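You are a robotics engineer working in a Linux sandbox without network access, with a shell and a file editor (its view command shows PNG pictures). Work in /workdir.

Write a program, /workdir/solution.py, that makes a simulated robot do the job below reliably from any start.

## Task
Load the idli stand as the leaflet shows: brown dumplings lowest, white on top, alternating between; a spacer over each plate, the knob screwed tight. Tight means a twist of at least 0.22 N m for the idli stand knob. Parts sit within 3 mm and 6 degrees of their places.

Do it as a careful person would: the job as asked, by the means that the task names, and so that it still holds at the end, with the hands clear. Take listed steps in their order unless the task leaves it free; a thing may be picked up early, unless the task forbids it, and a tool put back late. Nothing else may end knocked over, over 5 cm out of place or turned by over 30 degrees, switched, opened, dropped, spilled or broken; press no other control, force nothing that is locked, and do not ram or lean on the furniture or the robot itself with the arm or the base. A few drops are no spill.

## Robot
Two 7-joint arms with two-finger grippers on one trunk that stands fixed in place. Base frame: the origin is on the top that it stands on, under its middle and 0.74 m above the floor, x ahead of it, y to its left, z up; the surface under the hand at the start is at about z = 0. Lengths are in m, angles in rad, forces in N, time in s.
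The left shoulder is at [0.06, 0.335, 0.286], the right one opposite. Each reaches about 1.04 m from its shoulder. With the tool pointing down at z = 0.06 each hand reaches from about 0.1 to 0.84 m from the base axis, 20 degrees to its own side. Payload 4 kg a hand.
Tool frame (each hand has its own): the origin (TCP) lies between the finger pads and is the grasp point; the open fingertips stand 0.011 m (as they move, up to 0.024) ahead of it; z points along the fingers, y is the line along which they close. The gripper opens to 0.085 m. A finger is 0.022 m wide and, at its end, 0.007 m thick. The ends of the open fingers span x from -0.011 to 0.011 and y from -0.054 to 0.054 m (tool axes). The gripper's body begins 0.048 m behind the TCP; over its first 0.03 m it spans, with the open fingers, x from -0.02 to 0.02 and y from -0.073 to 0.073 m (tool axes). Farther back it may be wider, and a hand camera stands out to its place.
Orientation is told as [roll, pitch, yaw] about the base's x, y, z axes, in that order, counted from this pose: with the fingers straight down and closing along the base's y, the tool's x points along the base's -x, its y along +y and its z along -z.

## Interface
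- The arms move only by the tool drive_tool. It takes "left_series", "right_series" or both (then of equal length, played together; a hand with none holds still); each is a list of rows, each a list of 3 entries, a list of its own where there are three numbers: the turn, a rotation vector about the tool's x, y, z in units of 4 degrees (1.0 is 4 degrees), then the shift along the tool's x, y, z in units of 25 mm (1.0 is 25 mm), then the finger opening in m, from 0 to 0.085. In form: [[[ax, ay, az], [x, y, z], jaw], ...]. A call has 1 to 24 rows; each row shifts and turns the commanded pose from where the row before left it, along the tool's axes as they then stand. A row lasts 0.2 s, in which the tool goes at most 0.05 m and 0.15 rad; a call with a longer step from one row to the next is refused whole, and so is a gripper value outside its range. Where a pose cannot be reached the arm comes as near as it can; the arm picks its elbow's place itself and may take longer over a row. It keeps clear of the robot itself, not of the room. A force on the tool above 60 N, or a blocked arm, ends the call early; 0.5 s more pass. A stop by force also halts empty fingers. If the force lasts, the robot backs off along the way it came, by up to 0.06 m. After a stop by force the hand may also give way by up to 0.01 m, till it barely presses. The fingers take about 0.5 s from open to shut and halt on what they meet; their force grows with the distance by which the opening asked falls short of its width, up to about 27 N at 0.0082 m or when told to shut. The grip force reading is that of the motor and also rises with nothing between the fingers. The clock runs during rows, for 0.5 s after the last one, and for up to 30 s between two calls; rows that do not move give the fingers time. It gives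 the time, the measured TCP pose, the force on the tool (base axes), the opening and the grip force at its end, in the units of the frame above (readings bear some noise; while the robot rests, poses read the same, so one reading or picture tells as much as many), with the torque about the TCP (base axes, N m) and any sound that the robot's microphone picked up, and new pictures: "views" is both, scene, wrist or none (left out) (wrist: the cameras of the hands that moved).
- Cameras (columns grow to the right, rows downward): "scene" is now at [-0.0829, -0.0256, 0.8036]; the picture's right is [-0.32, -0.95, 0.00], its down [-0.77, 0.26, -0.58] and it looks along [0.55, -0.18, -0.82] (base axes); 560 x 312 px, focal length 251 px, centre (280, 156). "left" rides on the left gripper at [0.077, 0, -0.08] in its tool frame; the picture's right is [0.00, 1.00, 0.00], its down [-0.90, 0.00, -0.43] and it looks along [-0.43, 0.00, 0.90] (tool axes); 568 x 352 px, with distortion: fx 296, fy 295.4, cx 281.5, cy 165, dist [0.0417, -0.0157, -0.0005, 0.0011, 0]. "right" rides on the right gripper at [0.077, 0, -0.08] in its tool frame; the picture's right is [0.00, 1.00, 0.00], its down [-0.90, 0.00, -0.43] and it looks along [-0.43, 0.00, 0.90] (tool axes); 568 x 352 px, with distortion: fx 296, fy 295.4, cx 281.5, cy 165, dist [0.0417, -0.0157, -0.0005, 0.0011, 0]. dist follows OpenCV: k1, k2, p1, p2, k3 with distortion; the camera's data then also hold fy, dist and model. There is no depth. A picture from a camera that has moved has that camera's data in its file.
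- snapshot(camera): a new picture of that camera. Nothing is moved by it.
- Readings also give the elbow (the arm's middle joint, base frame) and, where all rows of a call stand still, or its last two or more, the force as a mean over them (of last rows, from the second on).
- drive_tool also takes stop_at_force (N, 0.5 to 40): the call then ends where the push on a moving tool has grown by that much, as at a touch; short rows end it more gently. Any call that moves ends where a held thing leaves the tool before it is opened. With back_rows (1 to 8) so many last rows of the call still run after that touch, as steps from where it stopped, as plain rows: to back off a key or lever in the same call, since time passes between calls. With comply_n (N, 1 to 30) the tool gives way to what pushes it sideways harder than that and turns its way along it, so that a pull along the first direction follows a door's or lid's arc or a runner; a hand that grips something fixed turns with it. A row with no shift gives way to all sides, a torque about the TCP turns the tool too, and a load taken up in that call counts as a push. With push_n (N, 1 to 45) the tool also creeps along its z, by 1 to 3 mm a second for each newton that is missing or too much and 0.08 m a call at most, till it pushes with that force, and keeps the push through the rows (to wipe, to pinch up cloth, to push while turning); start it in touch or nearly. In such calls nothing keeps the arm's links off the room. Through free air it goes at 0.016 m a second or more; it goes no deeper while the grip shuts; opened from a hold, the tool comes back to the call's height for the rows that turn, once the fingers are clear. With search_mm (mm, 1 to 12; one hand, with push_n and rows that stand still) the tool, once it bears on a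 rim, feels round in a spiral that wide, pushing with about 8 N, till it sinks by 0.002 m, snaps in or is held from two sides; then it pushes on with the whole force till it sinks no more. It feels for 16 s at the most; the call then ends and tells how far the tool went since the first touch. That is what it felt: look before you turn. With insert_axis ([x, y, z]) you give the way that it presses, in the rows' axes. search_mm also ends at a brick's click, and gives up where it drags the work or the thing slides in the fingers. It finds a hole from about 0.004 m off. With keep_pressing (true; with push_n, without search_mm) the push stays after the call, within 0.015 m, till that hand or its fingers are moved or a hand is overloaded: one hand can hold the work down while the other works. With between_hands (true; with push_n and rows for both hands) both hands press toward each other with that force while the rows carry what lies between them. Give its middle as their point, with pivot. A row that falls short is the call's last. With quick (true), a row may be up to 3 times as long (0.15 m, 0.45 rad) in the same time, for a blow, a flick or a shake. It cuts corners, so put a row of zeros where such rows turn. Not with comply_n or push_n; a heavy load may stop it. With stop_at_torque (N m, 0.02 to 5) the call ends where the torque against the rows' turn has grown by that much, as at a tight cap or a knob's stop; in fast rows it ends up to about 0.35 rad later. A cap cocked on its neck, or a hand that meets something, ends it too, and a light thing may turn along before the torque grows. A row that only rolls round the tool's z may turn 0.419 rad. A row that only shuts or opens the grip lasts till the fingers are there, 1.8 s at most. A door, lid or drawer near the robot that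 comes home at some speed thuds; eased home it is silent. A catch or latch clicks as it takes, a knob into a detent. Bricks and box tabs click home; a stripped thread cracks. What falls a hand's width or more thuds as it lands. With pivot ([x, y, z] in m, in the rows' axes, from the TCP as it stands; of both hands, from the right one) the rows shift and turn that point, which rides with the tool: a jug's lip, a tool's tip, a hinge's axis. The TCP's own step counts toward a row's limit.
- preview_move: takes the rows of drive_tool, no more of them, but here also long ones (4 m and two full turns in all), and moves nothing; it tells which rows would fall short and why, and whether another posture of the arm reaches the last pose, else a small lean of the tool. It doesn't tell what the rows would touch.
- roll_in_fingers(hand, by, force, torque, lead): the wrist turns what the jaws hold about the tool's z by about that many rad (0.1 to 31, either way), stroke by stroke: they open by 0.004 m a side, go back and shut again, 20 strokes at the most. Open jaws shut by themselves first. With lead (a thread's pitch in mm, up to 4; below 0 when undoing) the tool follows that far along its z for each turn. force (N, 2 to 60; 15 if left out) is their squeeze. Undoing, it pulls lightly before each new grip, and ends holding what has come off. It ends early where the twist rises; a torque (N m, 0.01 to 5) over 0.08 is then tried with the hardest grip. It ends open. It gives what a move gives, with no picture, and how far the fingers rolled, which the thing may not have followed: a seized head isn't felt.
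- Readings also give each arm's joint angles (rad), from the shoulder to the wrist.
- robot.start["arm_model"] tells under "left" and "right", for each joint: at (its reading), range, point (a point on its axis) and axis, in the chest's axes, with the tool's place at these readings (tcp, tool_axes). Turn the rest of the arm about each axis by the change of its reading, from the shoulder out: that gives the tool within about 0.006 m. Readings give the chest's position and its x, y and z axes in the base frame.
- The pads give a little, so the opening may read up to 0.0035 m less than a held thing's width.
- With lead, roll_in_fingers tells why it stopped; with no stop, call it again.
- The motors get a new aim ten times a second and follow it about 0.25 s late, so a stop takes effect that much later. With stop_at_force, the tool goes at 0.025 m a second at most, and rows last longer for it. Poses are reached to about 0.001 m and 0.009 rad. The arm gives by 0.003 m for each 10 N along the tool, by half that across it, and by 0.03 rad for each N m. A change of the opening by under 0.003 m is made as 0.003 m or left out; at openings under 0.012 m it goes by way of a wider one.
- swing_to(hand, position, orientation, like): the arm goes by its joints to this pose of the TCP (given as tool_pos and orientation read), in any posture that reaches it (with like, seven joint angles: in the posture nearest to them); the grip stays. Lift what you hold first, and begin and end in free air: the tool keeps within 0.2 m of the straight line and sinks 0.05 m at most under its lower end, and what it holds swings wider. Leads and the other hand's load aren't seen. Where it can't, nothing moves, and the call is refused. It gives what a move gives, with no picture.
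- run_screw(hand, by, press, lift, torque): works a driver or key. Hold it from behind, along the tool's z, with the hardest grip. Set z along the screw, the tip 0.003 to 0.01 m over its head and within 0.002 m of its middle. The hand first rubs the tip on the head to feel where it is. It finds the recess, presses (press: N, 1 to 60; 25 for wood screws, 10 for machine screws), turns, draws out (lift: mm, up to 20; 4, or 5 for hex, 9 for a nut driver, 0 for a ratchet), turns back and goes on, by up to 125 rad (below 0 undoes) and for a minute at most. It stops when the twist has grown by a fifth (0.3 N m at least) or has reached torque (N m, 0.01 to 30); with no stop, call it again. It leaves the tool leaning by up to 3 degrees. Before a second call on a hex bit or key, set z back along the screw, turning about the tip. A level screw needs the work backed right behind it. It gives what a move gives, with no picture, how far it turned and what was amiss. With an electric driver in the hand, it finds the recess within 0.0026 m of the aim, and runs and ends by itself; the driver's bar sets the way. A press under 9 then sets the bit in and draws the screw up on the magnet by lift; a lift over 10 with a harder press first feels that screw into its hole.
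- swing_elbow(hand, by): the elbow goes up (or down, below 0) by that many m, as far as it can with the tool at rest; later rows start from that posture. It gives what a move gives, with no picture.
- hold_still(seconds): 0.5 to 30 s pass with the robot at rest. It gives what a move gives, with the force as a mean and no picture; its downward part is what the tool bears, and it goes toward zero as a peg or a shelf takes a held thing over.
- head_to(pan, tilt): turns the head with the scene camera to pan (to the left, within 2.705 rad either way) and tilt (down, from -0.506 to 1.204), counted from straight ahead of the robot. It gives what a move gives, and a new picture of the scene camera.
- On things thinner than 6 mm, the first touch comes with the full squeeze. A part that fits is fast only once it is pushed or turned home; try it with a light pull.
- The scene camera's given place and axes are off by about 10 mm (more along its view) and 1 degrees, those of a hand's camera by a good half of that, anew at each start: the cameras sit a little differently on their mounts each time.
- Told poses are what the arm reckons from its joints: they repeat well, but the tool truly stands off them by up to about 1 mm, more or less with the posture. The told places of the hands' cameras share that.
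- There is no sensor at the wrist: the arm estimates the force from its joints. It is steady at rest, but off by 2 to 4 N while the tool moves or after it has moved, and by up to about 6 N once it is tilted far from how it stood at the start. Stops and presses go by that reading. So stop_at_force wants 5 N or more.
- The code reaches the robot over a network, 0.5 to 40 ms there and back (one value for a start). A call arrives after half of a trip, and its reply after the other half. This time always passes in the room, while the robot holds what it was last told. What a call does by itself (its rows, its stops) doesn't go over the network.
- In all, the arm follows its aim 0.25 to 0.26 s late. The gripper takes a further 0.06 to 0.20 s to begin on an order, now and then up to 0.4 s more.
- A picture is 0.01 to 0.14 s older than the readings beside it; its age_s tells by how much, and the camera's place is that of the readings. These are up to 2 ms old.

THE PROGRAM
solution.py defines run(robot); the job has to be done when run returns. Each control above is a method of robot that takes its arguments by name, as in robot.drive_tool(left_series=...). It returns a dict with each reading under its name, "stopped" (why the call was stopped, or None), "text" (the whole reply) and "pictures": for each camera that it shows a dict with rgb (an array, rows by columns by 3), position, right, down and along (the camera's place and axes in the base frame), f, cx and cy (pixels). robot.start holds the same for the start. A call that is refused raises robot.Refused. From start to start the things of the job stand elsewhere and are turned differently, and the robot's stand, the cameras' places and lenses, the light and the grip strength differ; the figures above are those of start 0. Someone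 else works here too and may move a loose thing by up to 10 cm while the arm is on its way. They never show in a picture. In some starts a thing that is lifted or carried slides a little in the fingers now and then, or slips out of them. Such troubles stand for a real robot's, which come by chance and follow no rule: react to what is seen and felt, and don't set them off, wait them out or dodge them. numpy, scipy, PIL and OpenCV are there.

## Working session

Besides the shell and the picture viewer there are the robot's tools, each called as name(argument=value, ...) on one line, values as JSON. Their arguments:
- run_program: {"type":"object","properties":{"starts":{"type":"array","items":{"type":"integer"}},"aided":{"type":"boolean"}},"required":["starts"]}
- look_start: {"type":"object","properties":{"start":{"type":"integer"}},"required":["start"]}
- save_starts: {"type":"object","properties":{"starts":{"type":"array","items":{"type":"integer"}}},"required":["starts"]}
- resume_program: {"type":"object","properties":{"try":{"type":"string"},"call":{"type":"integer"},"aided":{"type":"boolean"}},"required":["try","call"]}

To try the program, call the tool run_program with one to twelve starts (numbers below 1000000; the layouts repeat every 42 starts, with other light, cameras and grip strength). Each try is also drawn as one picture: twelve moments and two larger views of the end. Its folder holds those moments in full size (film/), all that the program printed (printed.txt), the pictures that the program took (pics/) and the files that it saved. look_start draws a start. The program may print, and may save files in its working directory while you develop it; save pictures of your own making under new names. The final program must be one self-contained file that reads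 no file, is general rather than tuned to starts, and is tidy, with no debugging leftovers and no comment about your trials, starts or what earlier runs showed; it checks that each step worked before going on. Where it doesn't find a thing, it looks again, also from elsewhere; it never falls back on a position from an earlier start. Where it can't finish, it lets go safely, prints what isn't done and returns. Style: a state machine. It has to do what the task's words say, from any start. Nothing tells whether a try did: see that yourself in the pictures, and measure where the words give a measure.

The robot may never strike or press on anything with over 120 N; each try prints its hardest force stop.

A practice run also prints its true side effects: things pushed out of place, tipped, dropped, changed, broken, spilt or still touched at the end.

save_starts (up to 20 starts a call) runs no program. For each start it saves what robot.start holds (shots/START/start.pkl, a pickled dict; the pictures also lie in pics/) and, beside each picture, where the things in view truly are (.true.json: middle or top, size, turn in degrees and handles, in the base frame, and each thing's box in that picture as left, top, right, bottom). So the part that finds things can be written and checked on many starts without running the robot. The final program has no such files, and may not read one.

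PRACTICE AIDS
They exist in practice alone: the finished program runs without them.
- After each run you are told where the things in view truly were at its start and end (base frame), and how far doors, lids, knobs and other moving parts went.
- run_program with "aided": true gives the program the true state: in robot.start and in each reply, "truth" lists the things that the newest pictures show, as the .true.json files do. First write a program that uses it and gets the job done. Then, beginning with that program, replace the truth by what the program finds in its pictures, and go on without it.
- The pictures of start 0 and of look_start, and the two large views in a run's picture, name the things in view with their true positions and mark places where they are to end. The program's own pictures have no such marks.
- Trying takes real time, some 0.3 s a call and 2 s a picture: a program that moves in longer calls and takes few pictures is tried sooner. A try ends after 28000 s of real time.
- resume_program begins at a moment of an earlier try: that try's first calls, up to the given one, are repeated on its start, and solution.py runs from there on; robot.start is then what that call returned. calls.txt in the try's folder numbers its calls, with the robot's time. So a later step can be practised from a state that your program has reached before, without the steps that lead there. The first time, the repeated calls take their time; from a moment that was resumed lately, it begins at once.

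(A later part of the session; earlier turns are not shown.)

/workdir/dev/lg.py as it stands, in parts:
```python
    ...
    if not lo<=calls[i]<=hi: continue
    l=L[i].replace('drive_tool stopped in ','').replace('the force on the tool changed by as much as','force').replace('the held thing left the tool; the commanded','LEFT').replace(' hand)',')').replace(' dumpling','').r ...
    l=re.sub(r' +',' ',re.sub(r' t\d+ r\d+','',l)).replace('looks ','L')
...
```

```bash
cd /workdir; cat src/f_things.py; cat dev/pre1.py; cat dev/sm.py
```

```text
# ---------------------------------------------------------------- the parts

PLATE_FACE, HUB_TOP, HUB_RADIUS, BORE_RADIUS = 0.012, 0.026, 0.011, 0.0045
WELL_CIRCLE, WELL_FLOOR = 0.046, 0.002
COLLAR_TOP, ROD_TOP, ROD_RADIUS, TIER = 0.022, 0.163, 0.004, 0.044
ROD_SHOULDER = 0.152        # above it the rod is a thinner thread
STEAM_HOLES = np.vstack([ring(0.052, PLATE_FACE, 4), ring(0.064, PLATE_FACE, 4, 6 * DEG),
                         ring(0.064, PLATE_FACE, 4, -6 * DEG)])


@dataclass(frozen=True)
class Kind:
    """A kind of part: its shape and how it is held."""
    name: str
    profile: tuple          # (radius, height) points of its outline, from the base up
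    rough: float            # how far the true outline strays from that
    width: float            # between the fingers when held
    clear: float            # the opening with which the fingers go round it
    bite: float             # how far above its base the fingers end
    leans: tuple            # leans of the tool in degrees, the best first
    rests: tuple = ()       # tilts in degrees at which it lies when it has toppled

    @property
    def radius(self):
        return max(r for r, _ in self.profile)

    @property
    def waist(self):
        """The height at which it is widest."""
        return float(np.mean([z for r, z in self.profile if r == self.radius]))

    @property
    def height(self):
        return self.profile[-1][1]


DUMPLING = dict(profile=((0.011, 0), (0.0160, 0.005), (0.0178, 0.012), (0.0158, 0.019), (0.009, 0.027), (0.001, 0.033)),
                rough=0.0007, width=0.035, clear=0.048, bite=0.0075, leans=(0, 10, -10, 20, -20, 30, -30, 40, 50),
                rests=(73, 92, 135))
PLATE = Kind("plate", ((0.066, 0), (0.082, PLATE_FACE - 0.001), (0.082, PLATE_FACE), (HUB_RADIUS, HUB_TOP)),
             0.0001, 0.022, 0.044, 0.0147, (40, 47, 34, 54, 61, 68))
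SPACER = Kind("spacer", ((0.011, 0), (0.011, 0.018)),
              0.0001, 0.022, 0.042, 0.003, (40, 47, 34, 54, 61, 20, 0, -20, 68), (90,))
KNOB = Kind("knob", ((0.0105, 0), (0.018, 0.014), (0.018, 0.025), (0.016, 0.027)),
            0.0005, 0.0355, 0.054, 0.008, (0, 20, -20, 40, -35, 55, 66), (62, 90, 180))
BROWN = Kind("brown dumpling", **DUMPLING)
WHITE = Kind("white dumpling", **DUMPLING)
STAND = Kind("stand", ((0.062, 0), (0.062, 0.003), (HUB_RADIUS, COLLAR_TOP)), 0.0001, 0.007, 0.040, 0.130, (47, 54, 61))
DUMPLINGS = (BROWN, WHITE)


@dataclass(eq=False)
class Thing:
    """One part: the middle of its base and its own axes. A plate's x axis points to steam holes."""
    kind: Kind
    at: np.ndarray
    axes: np.ndarray = field(default_factory=lambda: np.eye(3))
    doubt: bool = False     # whether it has fallen, and has not been looked at closely since
    credit: int = 1         # how many pictures may fail to show it before it counts as gone

    @property
    def yaw(self):
        return bearing((0, 0), self.axes[:, 0])

    @property
    def tilt(self):
        return float(np.arccos(np.clip(self.axes[2, 2], -1, 1)))

    @property
    def middle(self):
        return self.place(self.kind.waist * UP)

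    @property
    def bottom(self):
        """The height of its lowest point."""
        sine = np.sin(self.tilt)
        return self.at[2] + min(z * self.axes[2, 2] - radius * sine for radius, z in self.kind.profile)

    @property
    def upset(self):
        """Whether it has toppled, or may have."""
        return self.doubt or self.tilt > 30 * DEG

    def place(self, points):
        """Points of the part's own frame, in the frame that the part is given in."""
        return self.at + points @ self.axes.T

    def moved(self, motion):
        """The part after a shift (first three numbers) and a turn about its middle (last three)."""
        spin = rotation(motion[3:])
        return Thing(self.kind, self.middle + motion[:3] + spin @ (self.at - self.middle), spin @ self.axes)

    def seen_from(self, position, axes):
        return Thing(self.kind, (self.at - position) @ axes, axes.T @ self.axes)

    def carried_to(self, position, axes):
        return Thing(self.kind, position + axes @ self.at, axes @ self.axes)

    def skin(self, count=72):
        """Points on its surface, in its own frame."""
        return np.vstack([ring(radius, z, count) for radius, z in self.kind.profile])

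    def posts(self):
        """Upright cylinders (x, y, radius, top) that hold it."""
        x, y, z = self.at
        if self.kind is PLATE:
            return [(x, y, PLATE.radius, z + PLATE_FACE), (x, y, HUB_RADIUS, z + HUB_TOP)]
        if self.kind is STAND:
            return [(x, y, STAND.radius, 0.008), (x, y, 0.035, 0.016), (x, y, HUB_RADIUS, COLLAR_TOP),
                    (x, y, ROD_RADIUS, ROD_TOP)]
        points = self.place(self.skin(12))
        return [(*self.middle[:2], np.hypot(*(points - self.middle)[:, :2].T).max(), points[:, 2].max())]

    def balls(self):
        """Balls that hold it, for when it is carried."""
        if self.kind is PLATE:
            rim = np.vstack([ring(0.071, 0.008, 16), ring(0.035, 0.008, 6)])
            return np.c_[self.place(rim), np.full(len(rim), 0.012)]
        if self.kind is STAND:
            return np.c_[self.place(ring(0.052, 0.010, 12)), np.full(12, 0.010)]
        return np.array([[*self.middle, self.kind.radius + 0.002]])


def well_of(plate, index):
    return plate.place(ring(WELL_CIRCLE, WELL_FLOOR, 4, 45 * DEG)[index])


def resting(kind, middle, floor, tilt=0.0, heading=0.0):
    """A part that lies on a floor, tilted toward a heading."""
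    part = Thing(kind, np.zeros(3), turn(2, heading) @ turn(1, tilt))
    part.at = at_height(middle - part.middle, floor - part.bottom)
    return part


def finger_drop(kind, lean):
    """How far below the TCP the fingers' lowest corner is while they hold this kind of part."""
    return fingertip(kind.width) * np.cos(lean) + 0.011 * np.abs(np.sin(lean))


def grip_offset(kind, heading, lean):
    """From the middle of a part's base to the TCP, with the pads' lowest corner on the part's axis."""
    axes = tool_axes(heading, lean)
    corner = -0.011 * np.clip(lean / (35 * DEG), -1, 1)
    offset = -axes[..., 0] * corner - axes[..., 2] * fingertip(kind.width)
    offset[..., 2] = kind.bite + finger_drop(kind, lean)
    return offset
def tuck(job,kind,d,lean,L):
    W=job.world; part=next(p for p in W.loose if p.kind is kind); best=None
    for side,lean in product(SIDES,np.array([lean,61,55])*DEG):
        if job.rig.hands[side].mount is None: continue
        ob=W.around(side,[part]); pick=W.approaches(side,part,lean,HEADINGS,ob); i=pick.cost.argmin()
        for ang in W.stack[0].yaw+np.arange(8)*45*DEG:
            goal=Thing(kind,W.stand.at+0.125*flat(ang)); r=W.approaches(side,goal,lean,np.array([ang+np.pi]),ob); c=r.cost.min()+pick.cost.min()-10*lean+3*abs(wrap(ang-W.stack[0].yaw,np.pi/2))
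            if any(gap(goal.at,p.at)<0.07 for p in W.loose if p is not part): continue
            if np.isfinite(c) and (best is None or c<best[0].cost): best=Transfer(c,side,part,goal,HEADINGS[i//2],lean,lean,pick.joints.reshape(-1,7)[i],r.joints.reshape(-1,7)[r.cost.argmin()]),ang
    job.plan,ang=best; job.pick(); h=job.hand; job.travel(h.side,job.plan.place_joints); goal=job.plan.goal
    job.present(goal,0.03); job.present(goal,0.001,step=0.005)
    h.move(h.aim[0]+(d-0.125)*flat(ang),step=0.004,stop_at_force=8); L('tucked at',h.held.at,gap(h.held.at,W.stand.at))
    h.load=None; h.grip(kind.clear); h.move(h.aim[0]+0.06*flat(ang),step=0.01); h.rise(0.12); h.grip(0.085); W.fallen=True; job.hints.append(W.stand.at.copy())
def scenario(job,L):
    RECIPE[:]=RECIPE[:10]+RECIPE[12:15]+RECIPE[18:]; job.transfers=17; job.world.fallen=True
    ch=job.choose; todo={11:(SPACER,0.079,68),13:(KNOB,0.093,66)}
    def choose():
        if job.done in todo: tuck(job,*todo.pop(job.done),L)
        return ch()
    job.choose=choose
import sys,glob,re
for f in sorted(glob.glob(f'/workdir/runs/{sys.argv[1]}*/log.txt')):
    s=open(f).read(); W=[float(x) for x in re.findall(r'INWELL (\S+)',s)]
    t=[float(x) for x in re.findall(r'goal-truth .*? tilt\d+/(\S+)',s)]
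    n={k:len(re.findall(rf'^{k} ',s,re.M)) for k in('search','inspect','calibrate','locate','put_back')}
    print(f.split('/')[3],'inwell',len(W),'max',max(W,default=0),'mean %.1f'%(sum(W)/max(len(W),1)),'tilt',max(t,default=0),{k:v for k,v in n.items() if v},'dabs',len(re.findall(r'force on the tool changed',s)),'scatter',re.findall(r'scatter (\S+)',s))
```

```bash
cd /workdir; cat > dev/u8.py <<'E'
import glob,re,collections
H=collections.Counter()
for f in sorted(glob.glob('/workdir/runs/04[2-9]*/log.txt')+glob.glob('/workdir/runs/05*/log.txt')):
    n=0
    for l in open(f):
        if 'force on the tool changed' in l: n+=1
        elif l.startswith('thread'): H[n]+=1; n=0; 
        elif not l.startswith(' '): n=0
print(sorted(H.items()))
E
dev/py dev/u8.py 2>/dev/null || (cd dev; ./py u8.py); grep -h TROUBLE runs/04[2-9]*/log.txt runs/055*/log.txt | sed -E 's/\[[0-9]+\] looks [-0-9]+//; s/\[\(.*//; s/\[\]//' | sort | uniq -c | sort -rn
```

```text
[(0, 1), (1, 85), (2, 39), (3, 19), (4, 16), (5, 10), (6, 9), (7, 3), (9, 1), (10, 1), (11, 1), (13, 1), (14, 1), (24, 3)]
     13 survey  TROUBLE neither hand can look at the tray 
     13 choose  TROUBLE no way found to place spacer of tier 3 
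     13 carry  TROUBLE the right arm's swing was stopped (stopped (right hand): the held thing left the tool; the commanded pose is now the measured one) 
     12 choose  TROUBLE no way found to place brown dumpling of tier 2 
     11 locate  TROUBLE the stand is not found 
      7 screw  TROUBLE the knob did not catch the thread 
      7 pick  TROUBLE the spacer slipped 
      7 carry  TROUBLE the white dumpling does not sit in the fingers as it did 
      7 carry  TROUBLE the brown dumpling does not sit in the fingers as it did 
      6 pick  TROUBLE the white dumpling slipped 
      6 carry  TROUBLE the left arm's swing was stopped (stopped (left hand): the held thing left the tool; the commanded pose is now the measured one) 
      5 inspect  TROUBLE there is no white dumpling where one seemed to lie 
      5 inspect  TROUBLE there is no brown dumpling where one seemed to lie 
      4 check  TROUBLE brown dumpling of tier 2 is not seen in its place 
      4 aim  TROUBLE the stand is not where it was 
      3 thread  TROUBLE the spacer does not find the rod 
      3 pick  TROUBLE the white dumpling is not where it was 
      3 check  TROUBLE white dumpling of tier 3 has to be set right 
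      3 check  TROUBLE white dumpling of tier 2 is not seen in its place 
      2 pick  TROUBLE the way down to the spacer has to be planned anew 
      2 pick  TROUBLE the plate slipped 
      2 pick  TROUBLE the brown dumpling is not where it was 
      2 check  TROUBLE white dumpling of tier 3 is not seen in its place 
      2 check  TROUBLE plate of tier 2 has to be set right 
      2 carry  TROUBLE the stand is not where it was 
      1 pick  TROUBLE the way down to the plate has to be planned anew 
      1 pick  TROUBLE the way down to the knob has to be planned anew 
      1 pick  TROUBLE the fingers did not shut on the spacer 
      1 pick  TROUBLE the fingers did not shut on the knob 
      1 pick  TROUBLE the brown dumpling slipped 
      1 inspect  TROUBLE there is no knob where one seemed to lie 
      1 fill  TROUBLE the brown dumpling slipped 
      1 check  TROUBLE brown dumpling of tier 2 has to be set right 
      1 check  TROUBLE brown dumpling of tier 1 is not seen in its place 
      1 calibrate  TROUBLE the plate to measure the camera by is not where it was 
```

```bash
cd /workdir; cat src/g_plan.py src/b_arm.py
```

```text
# ---------------------------------------------------------------- obstacles and planning

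LINK_PADDING = 0.015        # by how much the links' balls are wider than the links


class Obstacles:
    """The table's top, upright cylinders, convex solids and balls."""

    def __init__(self):
        self.posts, self.solids, self.balls = [], [], []

    def add_solid(self, patch, faces, margin):
        """A convex solid from (outward normal, point on the face) pairs in a patch's frame."""
        normals = np.array([np.divide(n, np.linalg.norm(n)) for n, _ in faces]) @ turn(2, patch.heading).T
        points = patch.world([point for _, point in faces])
        self.solids.append((normals, (normals * points).sum(1) + margin))

    def add_box(self, patch, top, margin, lean=0.0, bottom=-1.0):
        """A box over a patch; its face on the -y side leans back by `lean` over its height."""
        x, y = patch.size / 2
        self.add_solid(patch, [((1, 0, 0), (x, 0, 0)), ((-1, 0, 0), (-x, 0, 0)),
                               ((0, 1, 0), (0, y, 0)), ((0, -top, lean), (0, -y, 0)),
                               ((0, 0, 1), (0, 0, top)), ((0, 0, -1), (0, 0, bottom))], margin)

    def clearance(self, balls, posts=()):
        """The least distance of any of the balls (..., n, 4) from the obstacles and further posts."""
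        balls = np.asarray(balls, np.float32)
        x, y, z = balls[..., 0], balls[..., 1], balls[..., 2]
        least = z.copy()
        for px, py, radius, top in np.array(self.posts + list(posts), np.float32).reshape(-1, 4):
            aside, above = np.hypot(x - px, y - py) - radius, z - top
            outside = np.hypot(np.maximum(aside, 0), np.maximum(above, 0))
            least = np.minimum(least, outside + np.minimum(np.maximum(aside, above), 0))
        for normals, offsets in self.solids:
            least = np.minimum(least, np.max([balls[..., :3] @ n - d for n, d in zip(normals, offsets)], 0))
        for bx, by, bz, radius in np.array(self.balls, np.float32).reshape(-1, 4):
            least = np.minimum(least, np.sqrt((x - bx) ** 2 + (y - by) ** 2 + (z - bz) ** 2) - radius)
        return np.nan_to_num((least - balls[..., 3]).min(-1), nan=-1.0)


def own_column(arm):
    """The arm's fixed lower part, which its hand has to keep off."""
    return [(*arm.shoulder[:2], 0.060, 0.20), (*arm.shoulder[:2], 0.066, arm.shoulder[2] + 0.06)]


def arm_clearance(arm, obstacles, joints, hand):
    position, axes, elbow, wrist = arm.forward(joints)
    return np.minimum(obstacles.clearance(arm.link_balls(elbow, wrist)) + LINK_PADDING,
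                      obstacles.clearance(carried(hand, position, axes), own_column(arm)))


@dataclass
class Postures:
    """For each of some tool paths and each wrist branch, the best way for an arm to follow it."""
    cost: np.ndarray        # (paths, 2); inf where there is none
    joints: np.ndarray      # (paths, 2, 7) at the last point of the path


def postures(arm, obstacles, points, axes, hand, room=0.002):
    """Rates straight tool paths, given as points (paths, n, 3) with fixed tool axes (paths, 3, 3)."""
    twists, flips = np.array([0, 0.35, -0.35, 0.7, -0.7, 1.1, -1.1]), np.array([1, -1])
    joints = arm.inverse(points[:, None, None], axes[:, None, None, None],
                         twists[:, None], flips[:, None, None])
    slack = arm.slack(joints).min(-1)
    with np.errstate(invalid="ignore"):
        jump = np.abs(np.diff(joints, axis=-2)).max((-1, -2), initial=0)
        fine = (slack > 0.1) & (jump < 0.8)
    cost = np.full(fine.shape, np.inf)
    paths = np.flatnonzero(fine.any((1, 2)))
    if len(paths):
        spare = np.full(len(points), -1.0)
        spare[paths] = obstacles.clearance(carried(hand, points[paths], axes[paths, None]),
                                           own_column(arm)).min(-1)
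        fine &= (spare > room)[:, None, None]
        path, _, twist = np.nonzero(fine)
        good = joints[fine]
        links = obstacles.clearance(arm.link_balls(*arm.forward(good)[2:])).min(-1, initial=1)

        def short(value, enough):
            return np.maximum(0, 1 - value / enough) ** 2

        cost[fine] = np.where(links < 0.005, np.inf, (
            3 * short(slack[fine], 0.5) + 3 * short(good[..., 3].min(-1), 0.8)
            + 2 * short(np.abs(good[..., 5]).min(-1), 0.45) + 3 * short(spare[path], 0.015)
            + 3 * short(np.pi - np.abs(good[..., 0]).max(-1), 1.4) + 2 * short(links, 0.06)
            + 0.4 * twists[twist] ** 2 + 0.5 * jump[fine]))
    best = cost.argmin(-1)[..., None]
    return Postures(np.take_along_axis(cost, best, -1)[..., 0],
                    np.take_along_axis(joints[..., -1, :], best[..., None], -2)[..., 0, :])


def finite(costs):
    """Costs in which those of impossible postures are infinite, rather than undefined."""
    return np.where(np.isnan(costs), np.inf, costs)


def travel_cost(a, b):
    """A measure for the swing between two sets of joint angles."""
    return np.sqrt((((a - b) * [1.5, 1.5, 1.2, 1.0, 0.7, 0.7, 0.4]) ** 2).sum(-1))


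def joint_line(a, b, step=0.035):
    return np.linspace(a, b, 2 + int(travel_cost(a, b) / step))


def route(arm, obstacles, start, goal, hand, upright=None):
    """Joint angles to swing through from start to goal, or None.

    With `upright`, a direction in the tool frame, that direction is kept pointing roughly up.
    """
    ends = arm_clearance(arm, obstacles, np.array([start, goal]), hand)

    def passable(joints):
        need = np.minimum(margin, np.minimum(ends[0] - 0.002 + 0.04 * travel_cost(joints, start),
                                             ends[1] - 0.002 + 0.04 * travel_cost(joints, goal)))
        fine = arm_clearance(arm, obstacles, joints, hand) > need
        return fine if upright is None else fine & ((arm.forward(joints)[1] @ upright)[:, 2] > np.cos(tilt))

    def joined(a, b):
        line = joint_line(a, b)[1:]
        return passable(line[::6]).all() and passable(line).all()

    def raised(joints):
        position, axes = arm.forward(joints)[:2]
        inward = np.r_[(arm.shoulder - position)[:2], 0]
        shifts = np.array([rise * UP + share * inward for rise in (0.06, 0.13, 0.22) for share in (0, 0.2, -0.2)])
        return arm.inverse(position + shifts, axes, joints[2] * arm.sign[2], np.sign(joints[5]))

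    random = np.random.default_rng(0)
    for tilt, margin, count, spread in ((20 * DEG, 0.022, 150, 0.25), (45 * DEG, 0.018, 300, 0.5),
                                        (np.pi, 0.014, 500, 0.9)):
        if not passable(np.array([start, goal])).all():
            continue
        between = start + random.random((count, 1)) * (goal - start) + random.normal(0, spread, (count, 7))
        nodes = np.vstack([raised(start), raised(goal), between])
        nodes = nodes[arm.slack(nodes) > 0.1]
        nodes = np.vstack([start, goal, nodes[passable(nodes)][:70]])
        lengths = travel_cost(nodes[:, None], nodes[None]) + 0.3
        checked = set()
        for _ in range(250):
            distance, before = dijkstra(lengths, indices=1, return_predecessors=True)
            if not np.isfinite(distance[0]):
                break
            path = [0]
            while path[-1] != 1:
                path.append(before[path[-1]])
            for a, b in zip(path, path[1:]):
                if (a, b) not in checked and not joined(nodes[a], nodes[b]):
                    lengths[a, b] = lengths[b, a] = np.inf
                    break
                checked.add((a, b))
            else:
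                return [stop for a, b in zip(path, path[1:]) for stop in short_swings(arm, nodes[a], nodes[b])]
    return None


def short_swings(arm, a, b):
    """Splits a swing until the tool stays close to the straight line in each part."""
    path = arm.forward(np.linspace(a, b, 11))[0]
    stray = np.linalg.norm(path - np.linspace(path[0], path[-1], 11), axis=1).max()
    sag = min(path[0, 2], path[-1, 2]) - path[:, 2].min()
    if stray < 0.11 and sag < 0.03 and np.abs(a - b).max() < 2.6:
        return [b]
    return short_swings(arm, a, (a + b) / 2) + short_swings(arm, (a + b) / 2, b)


# ---------------------------------------------------------------- arm and hand model

def fingertip(opening):
    """How far the fingertips stand ahead of the TCP at this opening."""
    return np.sqrt(0.057 ** 2 - (opening / 2 - 0.006) ** 2) - 0.033


def hand_balls(opening):
    """The gripper, its camera and the wrist as balls (x, y, z, radius) in the tool frame."""
    tip, half = fingertip(opening), opening / 2
    balls = []
    for s in (-1, 1):
        balls += [(x, s * (half + 0.0035), tip - back, 0.0037)
                  for x in (-0.008, 0, 0.008) for back in (0.003, 0.013, 0.023)]
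        balls += [(0, s * (half + 0.011), tip - 0.036, 0.013),
                  (0, s * (half + 0.020), tip - 0.054, 0.016),
                  (0, s * (0.040 + 0.35 * half), -0.050, 0.016),
                  (0, s * 0.053, -0.070, 0.019),
                  (0, s * 0.020, -0.066, 0.022),
                  (0, s * 0.025, -0.090, 0.022),
                  (0.047, s * 0.026, -0.154, 0.026)]
    balls += [(*point, 0.016) for point in ring(0.023, -0.111, 8)]
    balls += [(0.079, 0, -0.100, 0.021), (0.055, 0, -0.115, 0.015), (0.047, 0, -0.154, 0.026),
              (-0.040, 0, -0.094, 0.019), (-0.040, 0, -0.113, 0.019),
              (0, 0, -0.135, 0.040), (0, 0, -0.170, 0.044), (0, 0, -0.215, 0.048),
              (0, 0, -0.262, 0.055), (0, 0, -0.310, 0.065)]
    return np.array(balls)


def carried(balls, position, axes):
    """Balls given in a frame, for many poses of that frame: (poses, balls, 4)."""
    centres = position[..., None, :] + balls[:, :3] @ np.swapaxes(axes, -1, -2)
    return np.concatenate([centres, np.broadcast_to(balls[:, 3:], centres.shape[:-1] + (1,))], -1)


class Arm:
    """Closed-form kinematics of one arm; the third joint is the free parameter."""

    def __init__(self, start, side):
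        model = start["arm_model"][side]
        points = np.array(model["point"] + [model["tcp"]], float)
        axes = np.array(model["axis"], float)
        tool = np.array(model["tool_axes"], float).T
        for i in reversed(range(7)):
            back = rotation(-model["at"][i] * axes[i] / np.linalg.norm(axes[i]))
            points[i + 1:] = (points[i + 1:] - points[i]) @ back.T + points[i]
            axes[i + 1:] = axes[i + 1:] @ back.T
            tool = back @ tool
        points += start["chest position"]
        self.side = side
        self.sign = np.sign([axes[i, 1 if i % 2 else 2] for i in range(7)])
        self.limits = np.array(model["range"], float)
        self.tool = turn(2, np.arctan2(tool[1, 0], tool[0, 0]))
        self.shoulder = at_height(points[0], points[1, 2])
        self.offsets = points[2, 1] - points[0, 1], points[4, 1] - points[2, 1]
        self.upper, self.fore, self.hand = np.diff(points[[1, 3, 5, 7], 2])

    def forward(self, joints):
        """TCP, tool axes, elbow and wrist for joint angles (..., 7)."""
        c = np.moveaxis(np.asarray(joints) * self.sign, -1, 0)
        axes = turn(2, c[0])
        elbow = self.shoulder + axes[..., 1] * self.offsets[0]
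        axes = axes @ turn(1, c[1]) @ turn(2, c[2])
        elbow = elbow + axes[..., 2] * self.upper
        wrist = elbow + axes[..., 1] * self.offsets[1]
        axes = axes @ turn(1, c[3]) @ turn(2, c[4])
        wrist = wrist + axes[..., 2] * self.fore
        axes = axes @ turn(1, c[5]) @ turn(2, c[6]) @ self.tool
        return wrist + axes[..., 2] * self.hand, axes, elbow, wrist

    def inverse(self, position, axes, twist, flip):
        """Joint angles (nan out of reach) for a pose, a twist of the upper arm and a wrist branch."""
        reach = position - axes[..., 2] * self.hand - self.shoulder
        near, far = self.offsets
        a, b = 2 * self.upper * self.fore, 2 * near * self.fore * np.sin(twist)
        rest = ((reach ** 2).sum(-1) - self.upper ** 2 - self.fore ** 2 - near ** 2 - far ** 2
                - 2 * near * far * np.cos(twist))
        with np.errstate(invalid="ignore"):
            bend = np.arctan2(b, a) + np.arccos(rest / np.hypot(a, b))
            out = self.fore * np.sin(bend)
            aside = out * np.sin(twist) + far * np.cos(twist) + near
            ahead = np.sqrt(reach[..., 0] ** 2 + reach[..., 1] ** 2 - aside ** 2)
        pan = wrap(np.arctan2(reach[..., 1], reach[..., 0]) - np.arctan2(aside, ahead))
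        lift = np.arctan2(ahead, reach[..., 2]) - np.arctan2(
            out * np.cos(twist) - far * np.sin(twist), self.upper + self.fore * np.cos(bend))
        forearm = turn(2, pan) @ turn(1, lift) @ turn(2, twist) @ turn(1, bend)
        m = np.swapaxes(forearm, -1, -2) @ axes @ self.tool.T
        wrist = (np.arctan2(flip * m[..., 1, 2], flip * m[..., 0, 2]),
                 flip * np.arccos(np.clip(m[..., 2, 2], -1, 1)),
                 np.arctan2(flip * m[..., 2, 1], -flip * m[..., 2, 0]))
        return np.stack(np.broadcast_arrays(pan, lift, twist, bend, *wrist), -1) * self.sign

    def slack(self, joints):
        """Distance of the tightest joint from its end."""
        room = np.minimum(joints - self.limits[:, 0], self.limits[:, 1] - joints).min(-1)
        return np.nan_to_num(room, nan=-1.0)

    def link_balls(self, elbow, wrist):
        """The upper arm (first five) and the forearm as balls."""
        share = np.linspace(0.2, 1, 5)[:, None]
        upper = self.shoulder + share * (elbow[..., None, :] - self.shoulder)
        fore = elbow[..., None, :] + share * (wrist - elbow)[..., None, :]
        centres = np.concatenate([upper, fore], -2)
        return np.concatenate([centres, np.full(centres.shape[:-1] + (1,), 0.065)], -1)

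    def balls(self, joints, hand):
        position, axes, elbow, wrist = self.forward(joints)
        return np.concatenate([self.link_balls(elbow, wrist), carried(hand, position, axes)], -2)
```

```bash
cd /workdir; grep -l "does not find the rod" runs/*/log.txt; f=$(grep -l "does not find the rod" runs/*/log.txt | tail -1); n=$(grep -n "does not find the rod" $f | head -1 | cut -d: -f1); sed -n "$((n-34)),$((n+8))p" $f | sed 's/drive_tool stopped in//; s/the force on the tool changed by as much as//' | cut -c1-200
```

```text
runs/043_start53/log.txt
     * 266  row 3 (right hand):    [ 311.2 -249.6  201.4] F [-1.4, 0.1, 1.2] Tz 0.2 w 0.0213 27.2
     * 269  row 6 (right hand):    [ 309.2 -250.   190.1] F [-1.3, -0.2, 0.5] Tz 0.09 w 0.0213 27.7
     * 274  row 13 (right hand):   [ 308.7 -250.6  105.2] F [-3.0, 0.1, 0.2] Tz 0.22 w 0.0208 27.1
thread [250] looks 54-53 t500 r328 plate/spacer [ 309.6 -249.8  227.7]
check [277] looks 54-54 t500 r331 goal-truth [0.4 1.7 0. ] yaw-0.1 tilt0/0 top [0.4 1.7 0. ] yaw-0.1 tilt0/0
choose [278] looks 55-54 t500 r332 #7 spacer left lean 47/47 cost 2.6 from [ 147.4 -265.3    0. ] to [ 309.4 -257.3   92. ] -> PICK
   part err [-0.8 -0.7  0. ] tilt0/0
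   hold 0.0216 28.1
   load 56 True before [-1.  -0.7  0.2] tilt0/0 after [-1.  -2.6 -8.7] tilt0/0 w 0.0216 27.6
carry [288] looks 56-56 t533 r350 top err [0.4 1.7 0. ] yaw-0.1 tilt0/0
     * 296  row 5 (left hand):  w  [ 308.9 -245.9  190. ] F [-1.1, 0.7, 2.4] Tz 0.29 w 0.0216 27.6
     * 302  row 6 (left hand):  w  [ 309.9 -245.4  190.2] F [-0.1, -0.9, 2.2] Tz 0.07 w 0.0216 27.6
     * 310  row 6 (left hand):  w  [ 309.7 -245.9  190. ] F [-0.1, 1.2, 1.7] Tz 0.1 w 0.0216 27.7
     * 317  row 5 (left hand):  w  [ 309.6 -244.7  190.1] F [-0.5, -1.0, 1.7] Tz -0.02 w 0.0216 27.6
     * 323  row 6 (left hand):  w  [ 309.9 -245.7  189.8] F [0.4, -0.4, 1.6] Tz 0.01 w 0.0216 27.9
     * 328  row 5 (left hand):  w  [ 309.2 -245.4  189.9] F [-1.6, -1.9, 3.1] Tz 0.25 w 0.0216 27.8
     * 335  row 5 (left hand):  w  [ 310.2 -245.2  189.9] F [-1.2, 0.8, 3.0] Tz 0.22 w 0.0216 28.0
     * 341  row 6 (left hand):  w  [ 309.7 -244.6  189.9] F [-0.1, -0.4, 2.5] Tz 0.07 w 0.0216 27.8
     * 347  row 5 (left hand):  w  [ 309.5 -245.8  190. ] F [-2.2, 0.9, 2.9] Tz 0.37 w 0.0216 28.2
     * 354  row 6 (left hand):  w  [ 310.5 -245.7  190. ] F [-0.9, -1.5, 2.4] Tz 0.11 w 0.0216 28.0
     * 359  row 5 (left hand):  w  [ 308.3 -245.4  190.1] F [0.4, -0.8, 1.0] Tz -0.09 w 0.0216 28.0
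     * 365  row 6 (left hand):  w  [ 309.5 -245.   189.9] F [0.1, -2.2, 2.0] Tz -0.06 w 0.0216 28.0
     * 370  row 6 (left hand):  w  [ 309.  -244.4  189.8] F [-0.5, -1.2, 1.9] Tz 0.13 w 0.0216 27.8
     * 376  row 6 (left hand):  w  [ 309.5 -245.8  189.9] F [-1.8, -1.8, 1.6] Tz 0.25 w 0.0216 27.2
     * 384  row 5 (left hand):  w  [ 308.8 -245.7  190. ] F [-1.3, -0.7, 0.8] Tz 0.04 w 0.0213 27.7
     * 389  row 6 (left hand):  w  [ 310.1 -244.9  190.1] F [-0.5, -0.4, 0.8] Tz 0.0 w 0.0213 27.8
     * 397  row 5 (left hand):  w  [ 309.7 -245.   189.9] F [-1.8, -0.4, 1.6] Tz 0.17 w 0.0213 28.2
     * 403  row 5 (left hand):  w  [ 310.2 -245.5  189.8] F [-0.8, -0.8, 2.0] Tz 0.06 w 0.0213 27.9
     * 411  row 5 (left hand):  w  [ 309.4 -246.1  189.9] F [-0.9, -2.2, 2.3] Tz 0.19 w 0.0213 28.0
     * 419  row 5 (left hand):  w  [ 309.3 -245.6  189.8] F [-2.1, -2.1, 2.5] Tz 0.41 w 0.0213 28.0
     * 425  row 6 (left hand):  w  [ 308.8 -245.3  189.8] F [-1.4, -0.5, 0.6] Tz 0.21 w 0.0213 27.7
     * 431  row 5 (left hand):  w  [ 309.7 -245.5  190. ] F [0.6, 0.2, 2.6] Tz -0.1 w 0.0213 27.7
     * 438  row 5 (left hand):  w  [ 309.2 -244.8  189.7] F [0.1, -1.3, 3.0] Tz 0.0 w 0.0213 27.8
     * 445  row 6 (left hand):  w  [ 309.1 -245.5  189.8] F [-1.9, -2.0, 1.2] Tz 0.24 w 0.0213 27.6
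thread [291] looks 57-56 TROUBLE the spacer does not find the rod []
   load 57 True before [-0.8 -2.9 -9. ] tilt0/1 after [-0.6 -2.9 -9.1] tilt0/1 w 0.0213 28.1
recover [448] looks 57-57 t685 r485 
   load 58 True before [-0.3 -2.3 -9.3] tilt0/1 after [-0.3 -2.2 -9.5] tilt0/1 w 0.0213 28.3
carry [450] looks 58-58 t687 r487 top err [0.4 1.7 0. ] yaw-0.1 tilt0/0
     * 454  row 6 (left hand):  w  [ 310.1 -245.5  189.8] F [-1.2, -0.4, 4.1] Tz -0.01 w 0.0213 27.9
     * 460  row 6 (left hand):  w  [ 308.9 -245.2  189.7] F [-0.6, 0.0, 1.8] Tz 0.0 w 0.0213 27.6
     * 465  row 5 (left hand):  w  [ 310.  -244.6  189.7] F [-2.4, -0.7, 3.5] Tz 0.22 w 0.0213 28.0
     * 471  row 6 (left hand):  w  [ 310.3 -245.6  189.7] F [-2.0, -1.3, 3.4] Tz 0.18 w 0.0213 27.7
```

```bash
cd /workdir; cat src/f_when_seen.py
```

```text
# ---------------------------------------------------------------- finding parts in pictures

def freedom(shifts=(), spins=(), axes=np.eye(3)):
    """The ways a part may differ from a guess: likely shifts along and turns about the given axes."""
    rows = [np.r_[size * axis, 0, 0, 0] for size, axis in zip(shifts, axes.T) if size]
    return np.array(rows + [np.r_[0, 0, 0, size * axis] for size, axis in zip(spins, axes.T) if size])


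STANDING = freedom((0.02, 0.02), (0, 0, 0.2))
STACKED = freedom((0.02, 0.02, 0.002), (0.02, 0.02, 0.2))


@dataclass
class Sighting:
    """A part as fitted to one picture."""
    thing: Thing
    shown: float            # the share of its outline that the picture shows
    support: float          # the share of that which lies on an edge
    holes: dict             # of a plate: the pixels of the steam holes that were found
    inside: dict            # its colour
    outside: dict           # the colour round it
    leeway: float           # by how much its height may be off

    def contrast(self, name):
        return self.inside[name] - self.outside[name]


def outline(view, thing, count=48):
    """Points of a part (in its own frame) on its outline in a picture, and the outward normals there."""
    points, normals = thing.skin(), ring(1, 0, count)[:, :2]
    return points[(view.project(thing.place(points)) @ normals.T).argmax(0)], normals


def nearest_edges(view, pixels, normals, reach, shade=None):
    """The likeliest colour edge along each normal: how far out it lies, and how strong it is.

    With `shade`, an image of the view, the edges are those at which it falls off outward.
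    """
    steps = np.arange(-np.ceil(reach) - 1, np.ceil(reach) + 1.1, 0.5)
    lines = pixels[:, None] + normals[:, None] * steps[:, None]
    aside = normals[:, None, ::-1] * (1, -1)
    values = sum(view.sample(view.colour if shade is None else shade, lines + side * aside) for side in (-1, 0, 1)) / 3
    slope = -np.gradient(values, 0.5, axis=1)
    if shade is None:
        slope = np.linalg.norm(slope, axis=-1) / (values[..., 0].mean(1)[:, None] + 15)
    before, here, after = slope[:, :-2], slope[:, 1:-1], slope[:, 2:]
    peaks = np.where((here >= before) & (here > after) & view.shows(lines)[:, 1:-1], here, 0)
    best = np.arange(len(pixels)), (peaks * np.exp(-(steps[1:-1] / reach) ** 2)).argmax(1)
    bend = np.minimum(before[best] + after[best] - 2 * here[best], -1e-6)
    return steps[1:-1][best[1]] + np.clip(0.25 * (before[best] - after[best]) / bend, -0.3, 0.3), peaks[best]


def steam_holes(view, plate, slack, scales=(1.0,)):
    """Looks for the pattern of holes on a plate's face; returns the plate that fits and the holes' pixels."""
    step = 0.0005
    face = level_grid((0, 0), step * np.ceil((0.072 * max(scales) + slack) / step), step, PLATE_FACE)
    pixels = view.project(plate.place(face))
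    picture = view.sample(view.colour, pixels)
    blur = [cv2.GaussianBlur(picture, (0, 0), size / step) for size in (0.0009, 0.0022)]
    spot = (blur[0] - blur[1]) / (blur[1][..., :1] + 15)
    strength = np.hypot(np.minimum(spot[..., 0], 0), np.linalg.norm(spot[..., 1:], axis=-1))
    strength *= ndimage.minimum_filter(view.shows(pixels), 11)
    peaks = (strength == ndimage.maximum_filter(strength, 7)) & (strength > 0.018)
    if peaks.sum() < 3:
        return plate, {}
    distance, nearest = ndimage.distance_transform_edt(~peaks, step, return_indices=True)
    matches = np.minimum(strength[tuple(nearest)], 0.08) * np.exp(-(distance / 0.0014) ** 2)
    shifts = level_grid((0, 0), slack, 0.001).reshape(-1, 3)
    turns = np.arange(-45, 45) * DEG
    patterns = np.multiply.outer(scales, STEAM_HOLES @ np.swapaxes(turn(2, turns), 1, 2))

    def cells(points):
        return np.round(points[..., 1::-1] / step).astype(int) @ (len(face), 1)

    places = cells(patterns)[:, :, None] + cells(shifts)[:, None] + matches.size // 2
    best = np.unravel_index(matches.ravel()[places].sum(-1).argmax(), places.shape[:3])
    found = {}
    for index in np.flatnonzero(distance.ravel()[places[best]] < 0.0016):
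        row, column = nearest.reshape(2, -1)[:, places[best][index]]
        patch = np.s_[max(row - 4, 0):row + 5, max(column - 4, 0):column + 5]
        weights = np.maximum(strength[patch] - 0.5 * strength[row, column], 0)[..., None]
        found[index] = (pixels[patch] * weights).sum((0, 1)) / weights.sum()
    middle = view.origin + (plate.place(shifts[best[2]] + PLATE_FACE * UP) - view.origin) / scales[best[0]]
    return Thing(PLATE, middle - PLATE_FACE * plate.axes[:, 2], plate.axes @ turn(2, turns[best[1]])), found


def fit(view, guess, ways=STANDING, reach=0.004):
    """Moves a guess, in the given ways, until it lies on the part's edges and holes in a picture."""
    scale = view.scale_at(guess.middle)
    noise = np.hypot(0.5, guess.kind.rough * scale)
    shade = None
    if guess.kind in DUMPLINGS and ways is STANDING and guess.bottom > COLLAR_TOP:   # not the well's rim
        shade = view.light if guess.kind is WHITE else view.redness + 0.02 * view.colour[..., 1]
    if guess.kind in (PLATE, STAND) and not view.trusted:       # the camera may be off along its view
        ways, reach = np.vstack([ways, np.r_[0.012 * view.axes[:, 2], 0, 0, 0]]), max(reach, 0.008)
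    amounts, thing, holes = np.zeros(len(ways) + 1), guess, {}
    rounds = [max(reach * scale, 3), max(reach * scale / 2, 3 * noise), 3 * noise]
    for number, span in enumerate(rounds):
        if guess.kind is PLATE and number:
            turned, holes = steam_holes(view, thing, 0.003 if number == 1 else 0.001)
            guess, thing = (Thing(PLATE, part.at, part.axes @ thing.axes.T @ turned.axes) for part in (guess, thing))
        points, normals = outline(view, thing)
        pixels = view.project(thing.place(points))
        shown = view.shows(pixels - 2 * normals) & view.shows(pixels + 2 * normals)
        if shown.sum() < 8:
            return None
        offsets, strength = nearest_edges(view, pixels, normals, span, shade)
        edges = (pixels * normals).sum(1) + offsets
        weights = shown * np.minimum(strength / 0.06, 1) / noise * (0.4 if len(holes) > 4 else 1)
        marks, targets = STEAM_HOLES[list(holes)], np.reshape(list(holes.values()), (-1, 2))

        def misses(amounts):
            part = guess.moved(amounts[:-1] @ ways)
            seen = view.project(part.place(np.vstack([points, marks])))
            off_edge = (seen[:len(points)] * normals).sum(1) + amounts[-1] * noise / 2 - edges
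            return np.r_[weights * off_edge, (seen[len(points):] - targets).ravel() / 0.4, amounts]

        amounts = least_squares(misses, amounts, loss="cauchy", f_scale=span / noise / 2, xtol=1e-3, ftol=1e-3).x
        thing = guess.moved(amounts[:-1] @ ways)
        left = np.abs(misses(amounts)[:len(points)]) / np.maximum(weights, 1e-6)
        support = ((left < max(span / 1.5, 2 * noise)) & (strength > 0.025))[shown].mean()
        if support < 0.4:
            return None
    middle = view.project(thing.middle)
    inner = np.vstack([middle + share * (pixels[shown] - middle) for share in (0.55, 0.75)])
    outer = (pixels + normals * (2.5 + 0.0015 * scale))[shown]
    inside, outside = ({name: float(np.median(view.sample(getattr(view, name), band)))
                        for name in ("light", "warmth", "redness", "yellowness")} for band in (inner, outer))
    return Sighting(thing, shown.mean(), support, holes, inside, outside, 0.005 if view.trusted else 0.025)


def prominence(view, kind):
    """A picture in which this kind of part is bright against the table and the tray."""
    if kind is SPACER:
        return view.yellowness * (view.redness > -0.05)
    if kind is KNOB:
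        return -0.5 * view.light - view.warmth
    if kind is WHITE:
        return view.light - 0.5 * view.warmth
    if kind is BROWN:
        return 2 * (np.minimum(view.redness, 0.15) - view.yellowness)
    return 0.3 * view.light - view.warmth


def disc_contrast(values, counts, step, radius, least=(0.4, 0.4)):
    """On a grid, by how much a disc's values pass those round it; nan where too few cells count."""
    radii = np.linalg.norm(level_grid((0, 0), step * np.ceil((1.2 * radius + 0.0075) / step), step), axis=-1)
    counts, means = counts.astype(np.float32), []
    for area, enough in zip((radii < radius, (radii > radius + step) & (radii < radii[0].min() + step / 2)), least):
        total, share = (cv2.filter2D(image, -1, area / area.sum(), borderType=cv2.BORDER_CONSTANT)
                        for image in (values * counts, counts))
        means.append(total / np.where(share > enough, share, np.nan))
    return means[0] - means[1]


def roundness(colours, step, radius):
    """On a grid, how well the edges round each cell run along a circle."""
    colours = cv2.GaussianBlur(colours, (0, 0), 0.8)
    down, right = np.gradient(colours, axis=(0, 1)) / (colours[..., :1] + 15)
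    edges = ((right + 1j * down) ** 2).sum(-1) / ((right ** 2 + down ** 2).sum(-1) + 0.0004)
    offsets = level_grid((0, 0), step * np.ceil(1.5 * radius / step), step) @ (1, 1j, 0)
    band = np.exp(-((np.abs(offsets) - radius) / 0.002) ** 2)
    circle = band / band.sum() * np.exp(2j * np.angle(offsets))
    return sum(cv2.filter2D(part(edges).astype(np.float32), -1, part(circle)) for part in (np.real, np.imag))


def blobs(view, kind, z):
    """Pixels where a picture has a blob like this kind of part standing at height z, the likeliest first."""
    def canvas(step, spread):
        half = min(spread * (view.origin[2] - z), 0.5)
        return view.project(level_grid(view.onto([view.centre], z)[0], half, step, z + kind.waist))

    def peaks(pixels, step, score, least):
        score = np.nan_to_num(score)
        best = (score == ndimage.maximum_filter(score, int(2 * kind.radius / step))) & (score > least)
        return [pixel for pixel in pixels[best][np.argsort(-score[best])] if coloured_like(view, kind, pixel, z)]

    step = 0.004 if kind.radius > 0.05 else 0.0025
    pixels = canvas(step, 1.4)
    contrast = disc_contrast(view.sample(prominence(view, kind), pixels), view.shows(pixels), step, kind.radius)
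    found = peaks(pixels, step, contrast, 0.12)[:9]
    if kind is BROWN:       # on the table's wood it shows more by its round outline than by its colour
        step = 0.0015
        pixels = canvas(step, 1.0)
        redness, yellowness = (view.sample(image, pixels) for image in (view.redness, view.yellowness))
        brown = ndimage.binary_erosion(view.shows(pixels) & (ndimage.uniform_filter(redness) > 0.16) & (yellowness < 0.3))
        score = roundness(view.sample(view.colour, pixels), step, kind.radius) + 6 * np.minimum(
            disc_contrast(-yellowness, brown, step, kind.radius - 0.0015, (0.75, 0.3)), 0.08)
        found = peaks(pixels, step, score, 0.5)[:3] + found
    return found


def has_colours(kind, redness, yellowness):
    if kind is SPACER:
        return redness > 0 and yellowness > 0.4
    if kind is BROWN:
        return redness > 0.16 and yellowness < 0.2
    return -0.15 < redness < 0.18 and abs(yellowness) < 0.35


def coloured_like(view, kind, pixel, z):
    """Whether the patch round a pixel has the colours of this kind of part."""
    patch = pixel + ring(0.55 * kind.radius * view.focal[0] / (view.origin[2] - z), 0, 12)[:, :2]
    return has_colours(kind, *(np.median(view.sample(image, patch)) for image in (view.redness, view.yellowness)))


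def recognised(sighting):
    """Whether a fit has the outline and the colours of its kind, and stands out as that kind does."""
    if sighting is None:
        return False
    kind = sighting.thing.kind
    if kind is PLATE and len(sighting.holes) >= 6 and sighting.support > 0.5:
        return True
    lighter, warmer = sighting.contrast("light"), sighting.contrast("warmth")
    stands_out = {WHITE: lighter > 0.3, KNOB: lighter < 0.05 and lighter + warmer < -0.35,
                  PLATE: warmer < -0.12, STAND: warmer < -0.12}.get(kind, True)
    return (sighting.shown > 0.45 and sighting.support > 0.8 and stands_out
            and has_colours(kind, sighting.inside["redness"], sighting.inside["yellowness"]))


def confirmed(sighting):
    """Whether a fit bears out a part that is known to be about there; glare may wash out its colours."""
    return recognised(sighting) or sighting is not None and sighting.shown > 0.45 and sighting.support > 0.85 and (
        abs(sighting.contrast("light")) + abs(sighting.contrast("warmth")) > 0.12)


def in_fingers(sighting):
    """Whether a fit shows the part that should be between the fingers."""
    if sighting is None or sighting.thing.kind is PLATE:
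        return sighting is not None and len(sighting.holes) >= 3 and sighting.support > 0.6
    return sighting.support > 0.62 and has_colours(
        sighting.thing.kind, sighting.inside["redness"], sighting.inside["yellowness"])


def in_place(sighting, goal):
    """Whether a fit shows the part at or near its goal on the stand, where steel is all round it."""
    if sighting is None or abs(sighting.thing.at[2] - goal.at[2]) > sighting.leeway:
        return False
    if goal.kind in (PLATE, STAND):
        unmoved = gap(sighting.thing.at, goal.at) < 0.004 and sighting.shown > 0.22 and sighting.support > 0.9
        return unmoved or recognised(sighting) and (goal.kind is STAND or len(sighting.holes) >= 3)
    return (sighting.support > 0.65 and (goal.kind is not WHITE or sighting.contrast("light") > 0.15)
            and has_colours(goal.kind, sighting.inside["redness"], sighting.inside["yellowness"]))


def spot(view, kind, floor):
    """The parts of one kind in a picture; floor(point) is the height that a part there stands on."""
    found = []
    for pixel in blobs(view, kind, floor(None)):
        z = floor(view.onto([pixel], floor(None) + kind.waist)[0])
        sighting = fit(view, Thing(kind, at_height(view.onto([pixel], z + kind.waist)[0], z)), reach=0.005)
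        if recognised(sighting) and all(gap(sighting.thing.at, other.thing.at) > kind.radius for other in found):
            sighting.thing.at[2] = z
            found.append(sighting)
    return found


def blobs_near(view, part, within):
    """A part moved to each of the blobs of its kind that are near it, the nearest first."""
    pixels = blobs(view, part.kind, part.bottom)
    shifts = view.onto(pixels, part.middle[2]) - part.middle if pixels else []
    return [Thing(part.kind, part.at + shift, part.axes) for shift in sorted(shifts, key=np.linalg.norm)
            if np.linalg.norm(shift) < within]


def find_near(view, guess, ways, accept, others=()):
    """Fits a part at its expected place; failing that, where its like shows nearby, away from the others."""
    def by_holes(plate):
        plate, holes = steam_holes(view, plate, 0.016, (1.0,) if view.trusted else np.arange(0.88, 1.13, 0.02))
        return [plate] if len(holes) >= 5 else []

    first = by_holes(guess) if guess.kind is PLATE and not view.trusted else []
    sighting = fit(view, first[0], ways, 0.003) if first else fit(view, guess, ways, 0.007)
    if accept(sighting):
        return sighting
    guesses = blobs_near(view, guess, 0.15)
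    if guess.kind is PLATE:
        guesses = chain(chain.from_iterable(map(by_holes, [guess] + guesses[:3])), guesses)
    for moved in guesses:
        sighting = fit(view, moved, ways, 0.005)
        if accept(sighting) and recognised(sighting) and all(gap(moved.at, other.at) > 0.03 for other in others):
            return sighting
    return None


def evenly(corners, count):
    """Evenly spaced pixels along a closed line, and its normals there."""
    corners = np.vstack([corners, corners[:1]])
    run = np.r_[0, np.cumsum(np.linalg.norm(np.diff(corners, axis=0), axis=1))]
    pixels = np.stack([np.interp(np.linspace(0, run[-1], count, endpoint=False), run, axis) for axis in corners.T], -1)
    along = np.roll(pixels, 1, 0) - np.roll(pixels, -1, 0)
    return pixels, along[:, ::-1] * (1, -1) / np.maximum(np.linalg.norm(along, axis=1, keepdims=True), 1e-6)


def edge_match(view, part):
    """How well a picture's edges run along the outline and base of a part, and the part shifted to fit."""
    skin = view.project(part.place(part.skin(36)))
    lines = [evenly(cv2.convexHull(skin.astype(np.float32))[:, 0], 60)]
    if (view.origin - part.at) @ part.axes[:, 2] < 0:
        lines.append(evenly(skin[:36], 24))
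    pixels, normals = map(np.vstack, zip(*lines))
    shifts = level_grid((0, 0), 0.005 * view.scale_at(part.middle), 1.0)[..., :2].reshape(-1, 1, 2)
    right, down = (view.sample(slope, pixels + shifts) for slope in view.slopes)
    across = np.linalg.norm(right * normals[:, :1] + down * normals[:, 1:], axis=-1)
    along = np.linalg.norm(right * normals[:, 1:] - down * normals[:, :1], axis=-1)
    scores = ((across - along) / (across + along + 0.05) * view.shows(pixels + shifts)).mean(1)
    shifted = view.onto(view.project(part.middle) + shifts[scores.argmax()], part.middle[2])[0]
    return scores.max(), Thing(part.kind, part.at + shifted - part.middle, part.axes)


def pleats(view, dumpling):
    """How plainly the ten pleats of an upright dumpling show round its tip, from 0 to 1."""
    heights = np.arange(0.015, 0.0291, 0.002)
    radii = np.interp(heights, *np.array(dumpling.kind.profile).T[::-1])
    rings = np.array([ring(radius, z, 60) for radius, z in zip(radii, heights)])
    shifts = level_grid((0, 0), 0.002 * view.scale_at(dumpling.middle), 1.0)[..., :2].reshape(-1, 1, 1, 2)
    pixels = view.project(dumpling.place(rings)) + shifts
    light = view.sample(view.light, pixels)
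    ripple = np.clip((light - ndimage.uniform_filter1d(light, 6, axis=-1, mode="wrap")) * view.shows(pixels), -0.03, 0.03)
    power = np.abs(np.fft.rfft(ripple.mean(1), axis=-1)) ** 2
    return float((power[:, 10] / (power[:, 3:20].sum(1) + 1e-9)).max())


def attitude(views, guess, poses=None):
    """How a part lies near a guess, or None if the pictures show none. The first picture tells its place.

    `poses` are the pairs of tilt and heading to choose from; if left out, all in which it can rest.
    """
    kind = guess.kind
    poses = poses or [(0.0, 0.0)] + [(tilt * DEG, heading * DEG) for tilt in kind.rests
                                     for heading in range(0, 360 if tilt < 180 else 1, 15)]
    scores, parts = np.zeros(len(poses)), None
    for view in views:
        places = [guess] + [blob for blob in blobs_near(view, guess, 0.02)[:1] if gap(blob.at, guess.at) > 0.002]
        matches = [max((edge_match(view, resting(kind, place.middle, guess.bottom, *pose)) for place in places),
                       key=lambda match: match[0]) for pose in poses]
        scores += [score for score, _ in matches]
        if kind in DUMPLINGS and poses[0][0] == 0:
            scores[0] += 0.2 * (pleats(view, matches[0][1]) - 0.27)
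        parts = parts or [part for _, part in matches]
    return parts[scores.argmax()] if scores.max() / len(views) > (0.16 if kind is BROWN else 0.25) else None


def calibrate(views, sightings):
    """A hand camera's mount, and the scatter in pixels, from its pictures of one plate at rest.

    The holes of one picture share the arm's error, so their mean counts for less than their pattern.
    """
    ways = freedom((0.01, 0.01, 0.0005), (0, 0, 0.1))
    spread = np.array([0.01, 0.01, 0.01, 0.006, 0.006, 0.01])
    plate = sightings[0].thing

    def pixel_misses(amounts):
        part = plate.moved(amounts[6:] @ ways)
        for view, sighting in zip(views, sightings):
            view.remount(amounts[:6] * spread)
            yield view.project(part.place(STEAM_HOLES[list(sighting.holes)])) - list(sighting.holes.values())

    def misses(amounts):
        return np.concatenate([amounts] + [np.r_[off.mean(0) / 0.6, (off - off.mean(0)).ravel() / 0.2]
                                           for off in pixel_misses(amounts)])

    amounts = least_squares(misses, np.zeros(6 + len(ways)), loss="soft_l1", f_scale=2.0).x
    return amounts[:6] * spread, np.percentile(np.abs(np.vstack(list(pixel_misses(amounts)))), 80)
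```

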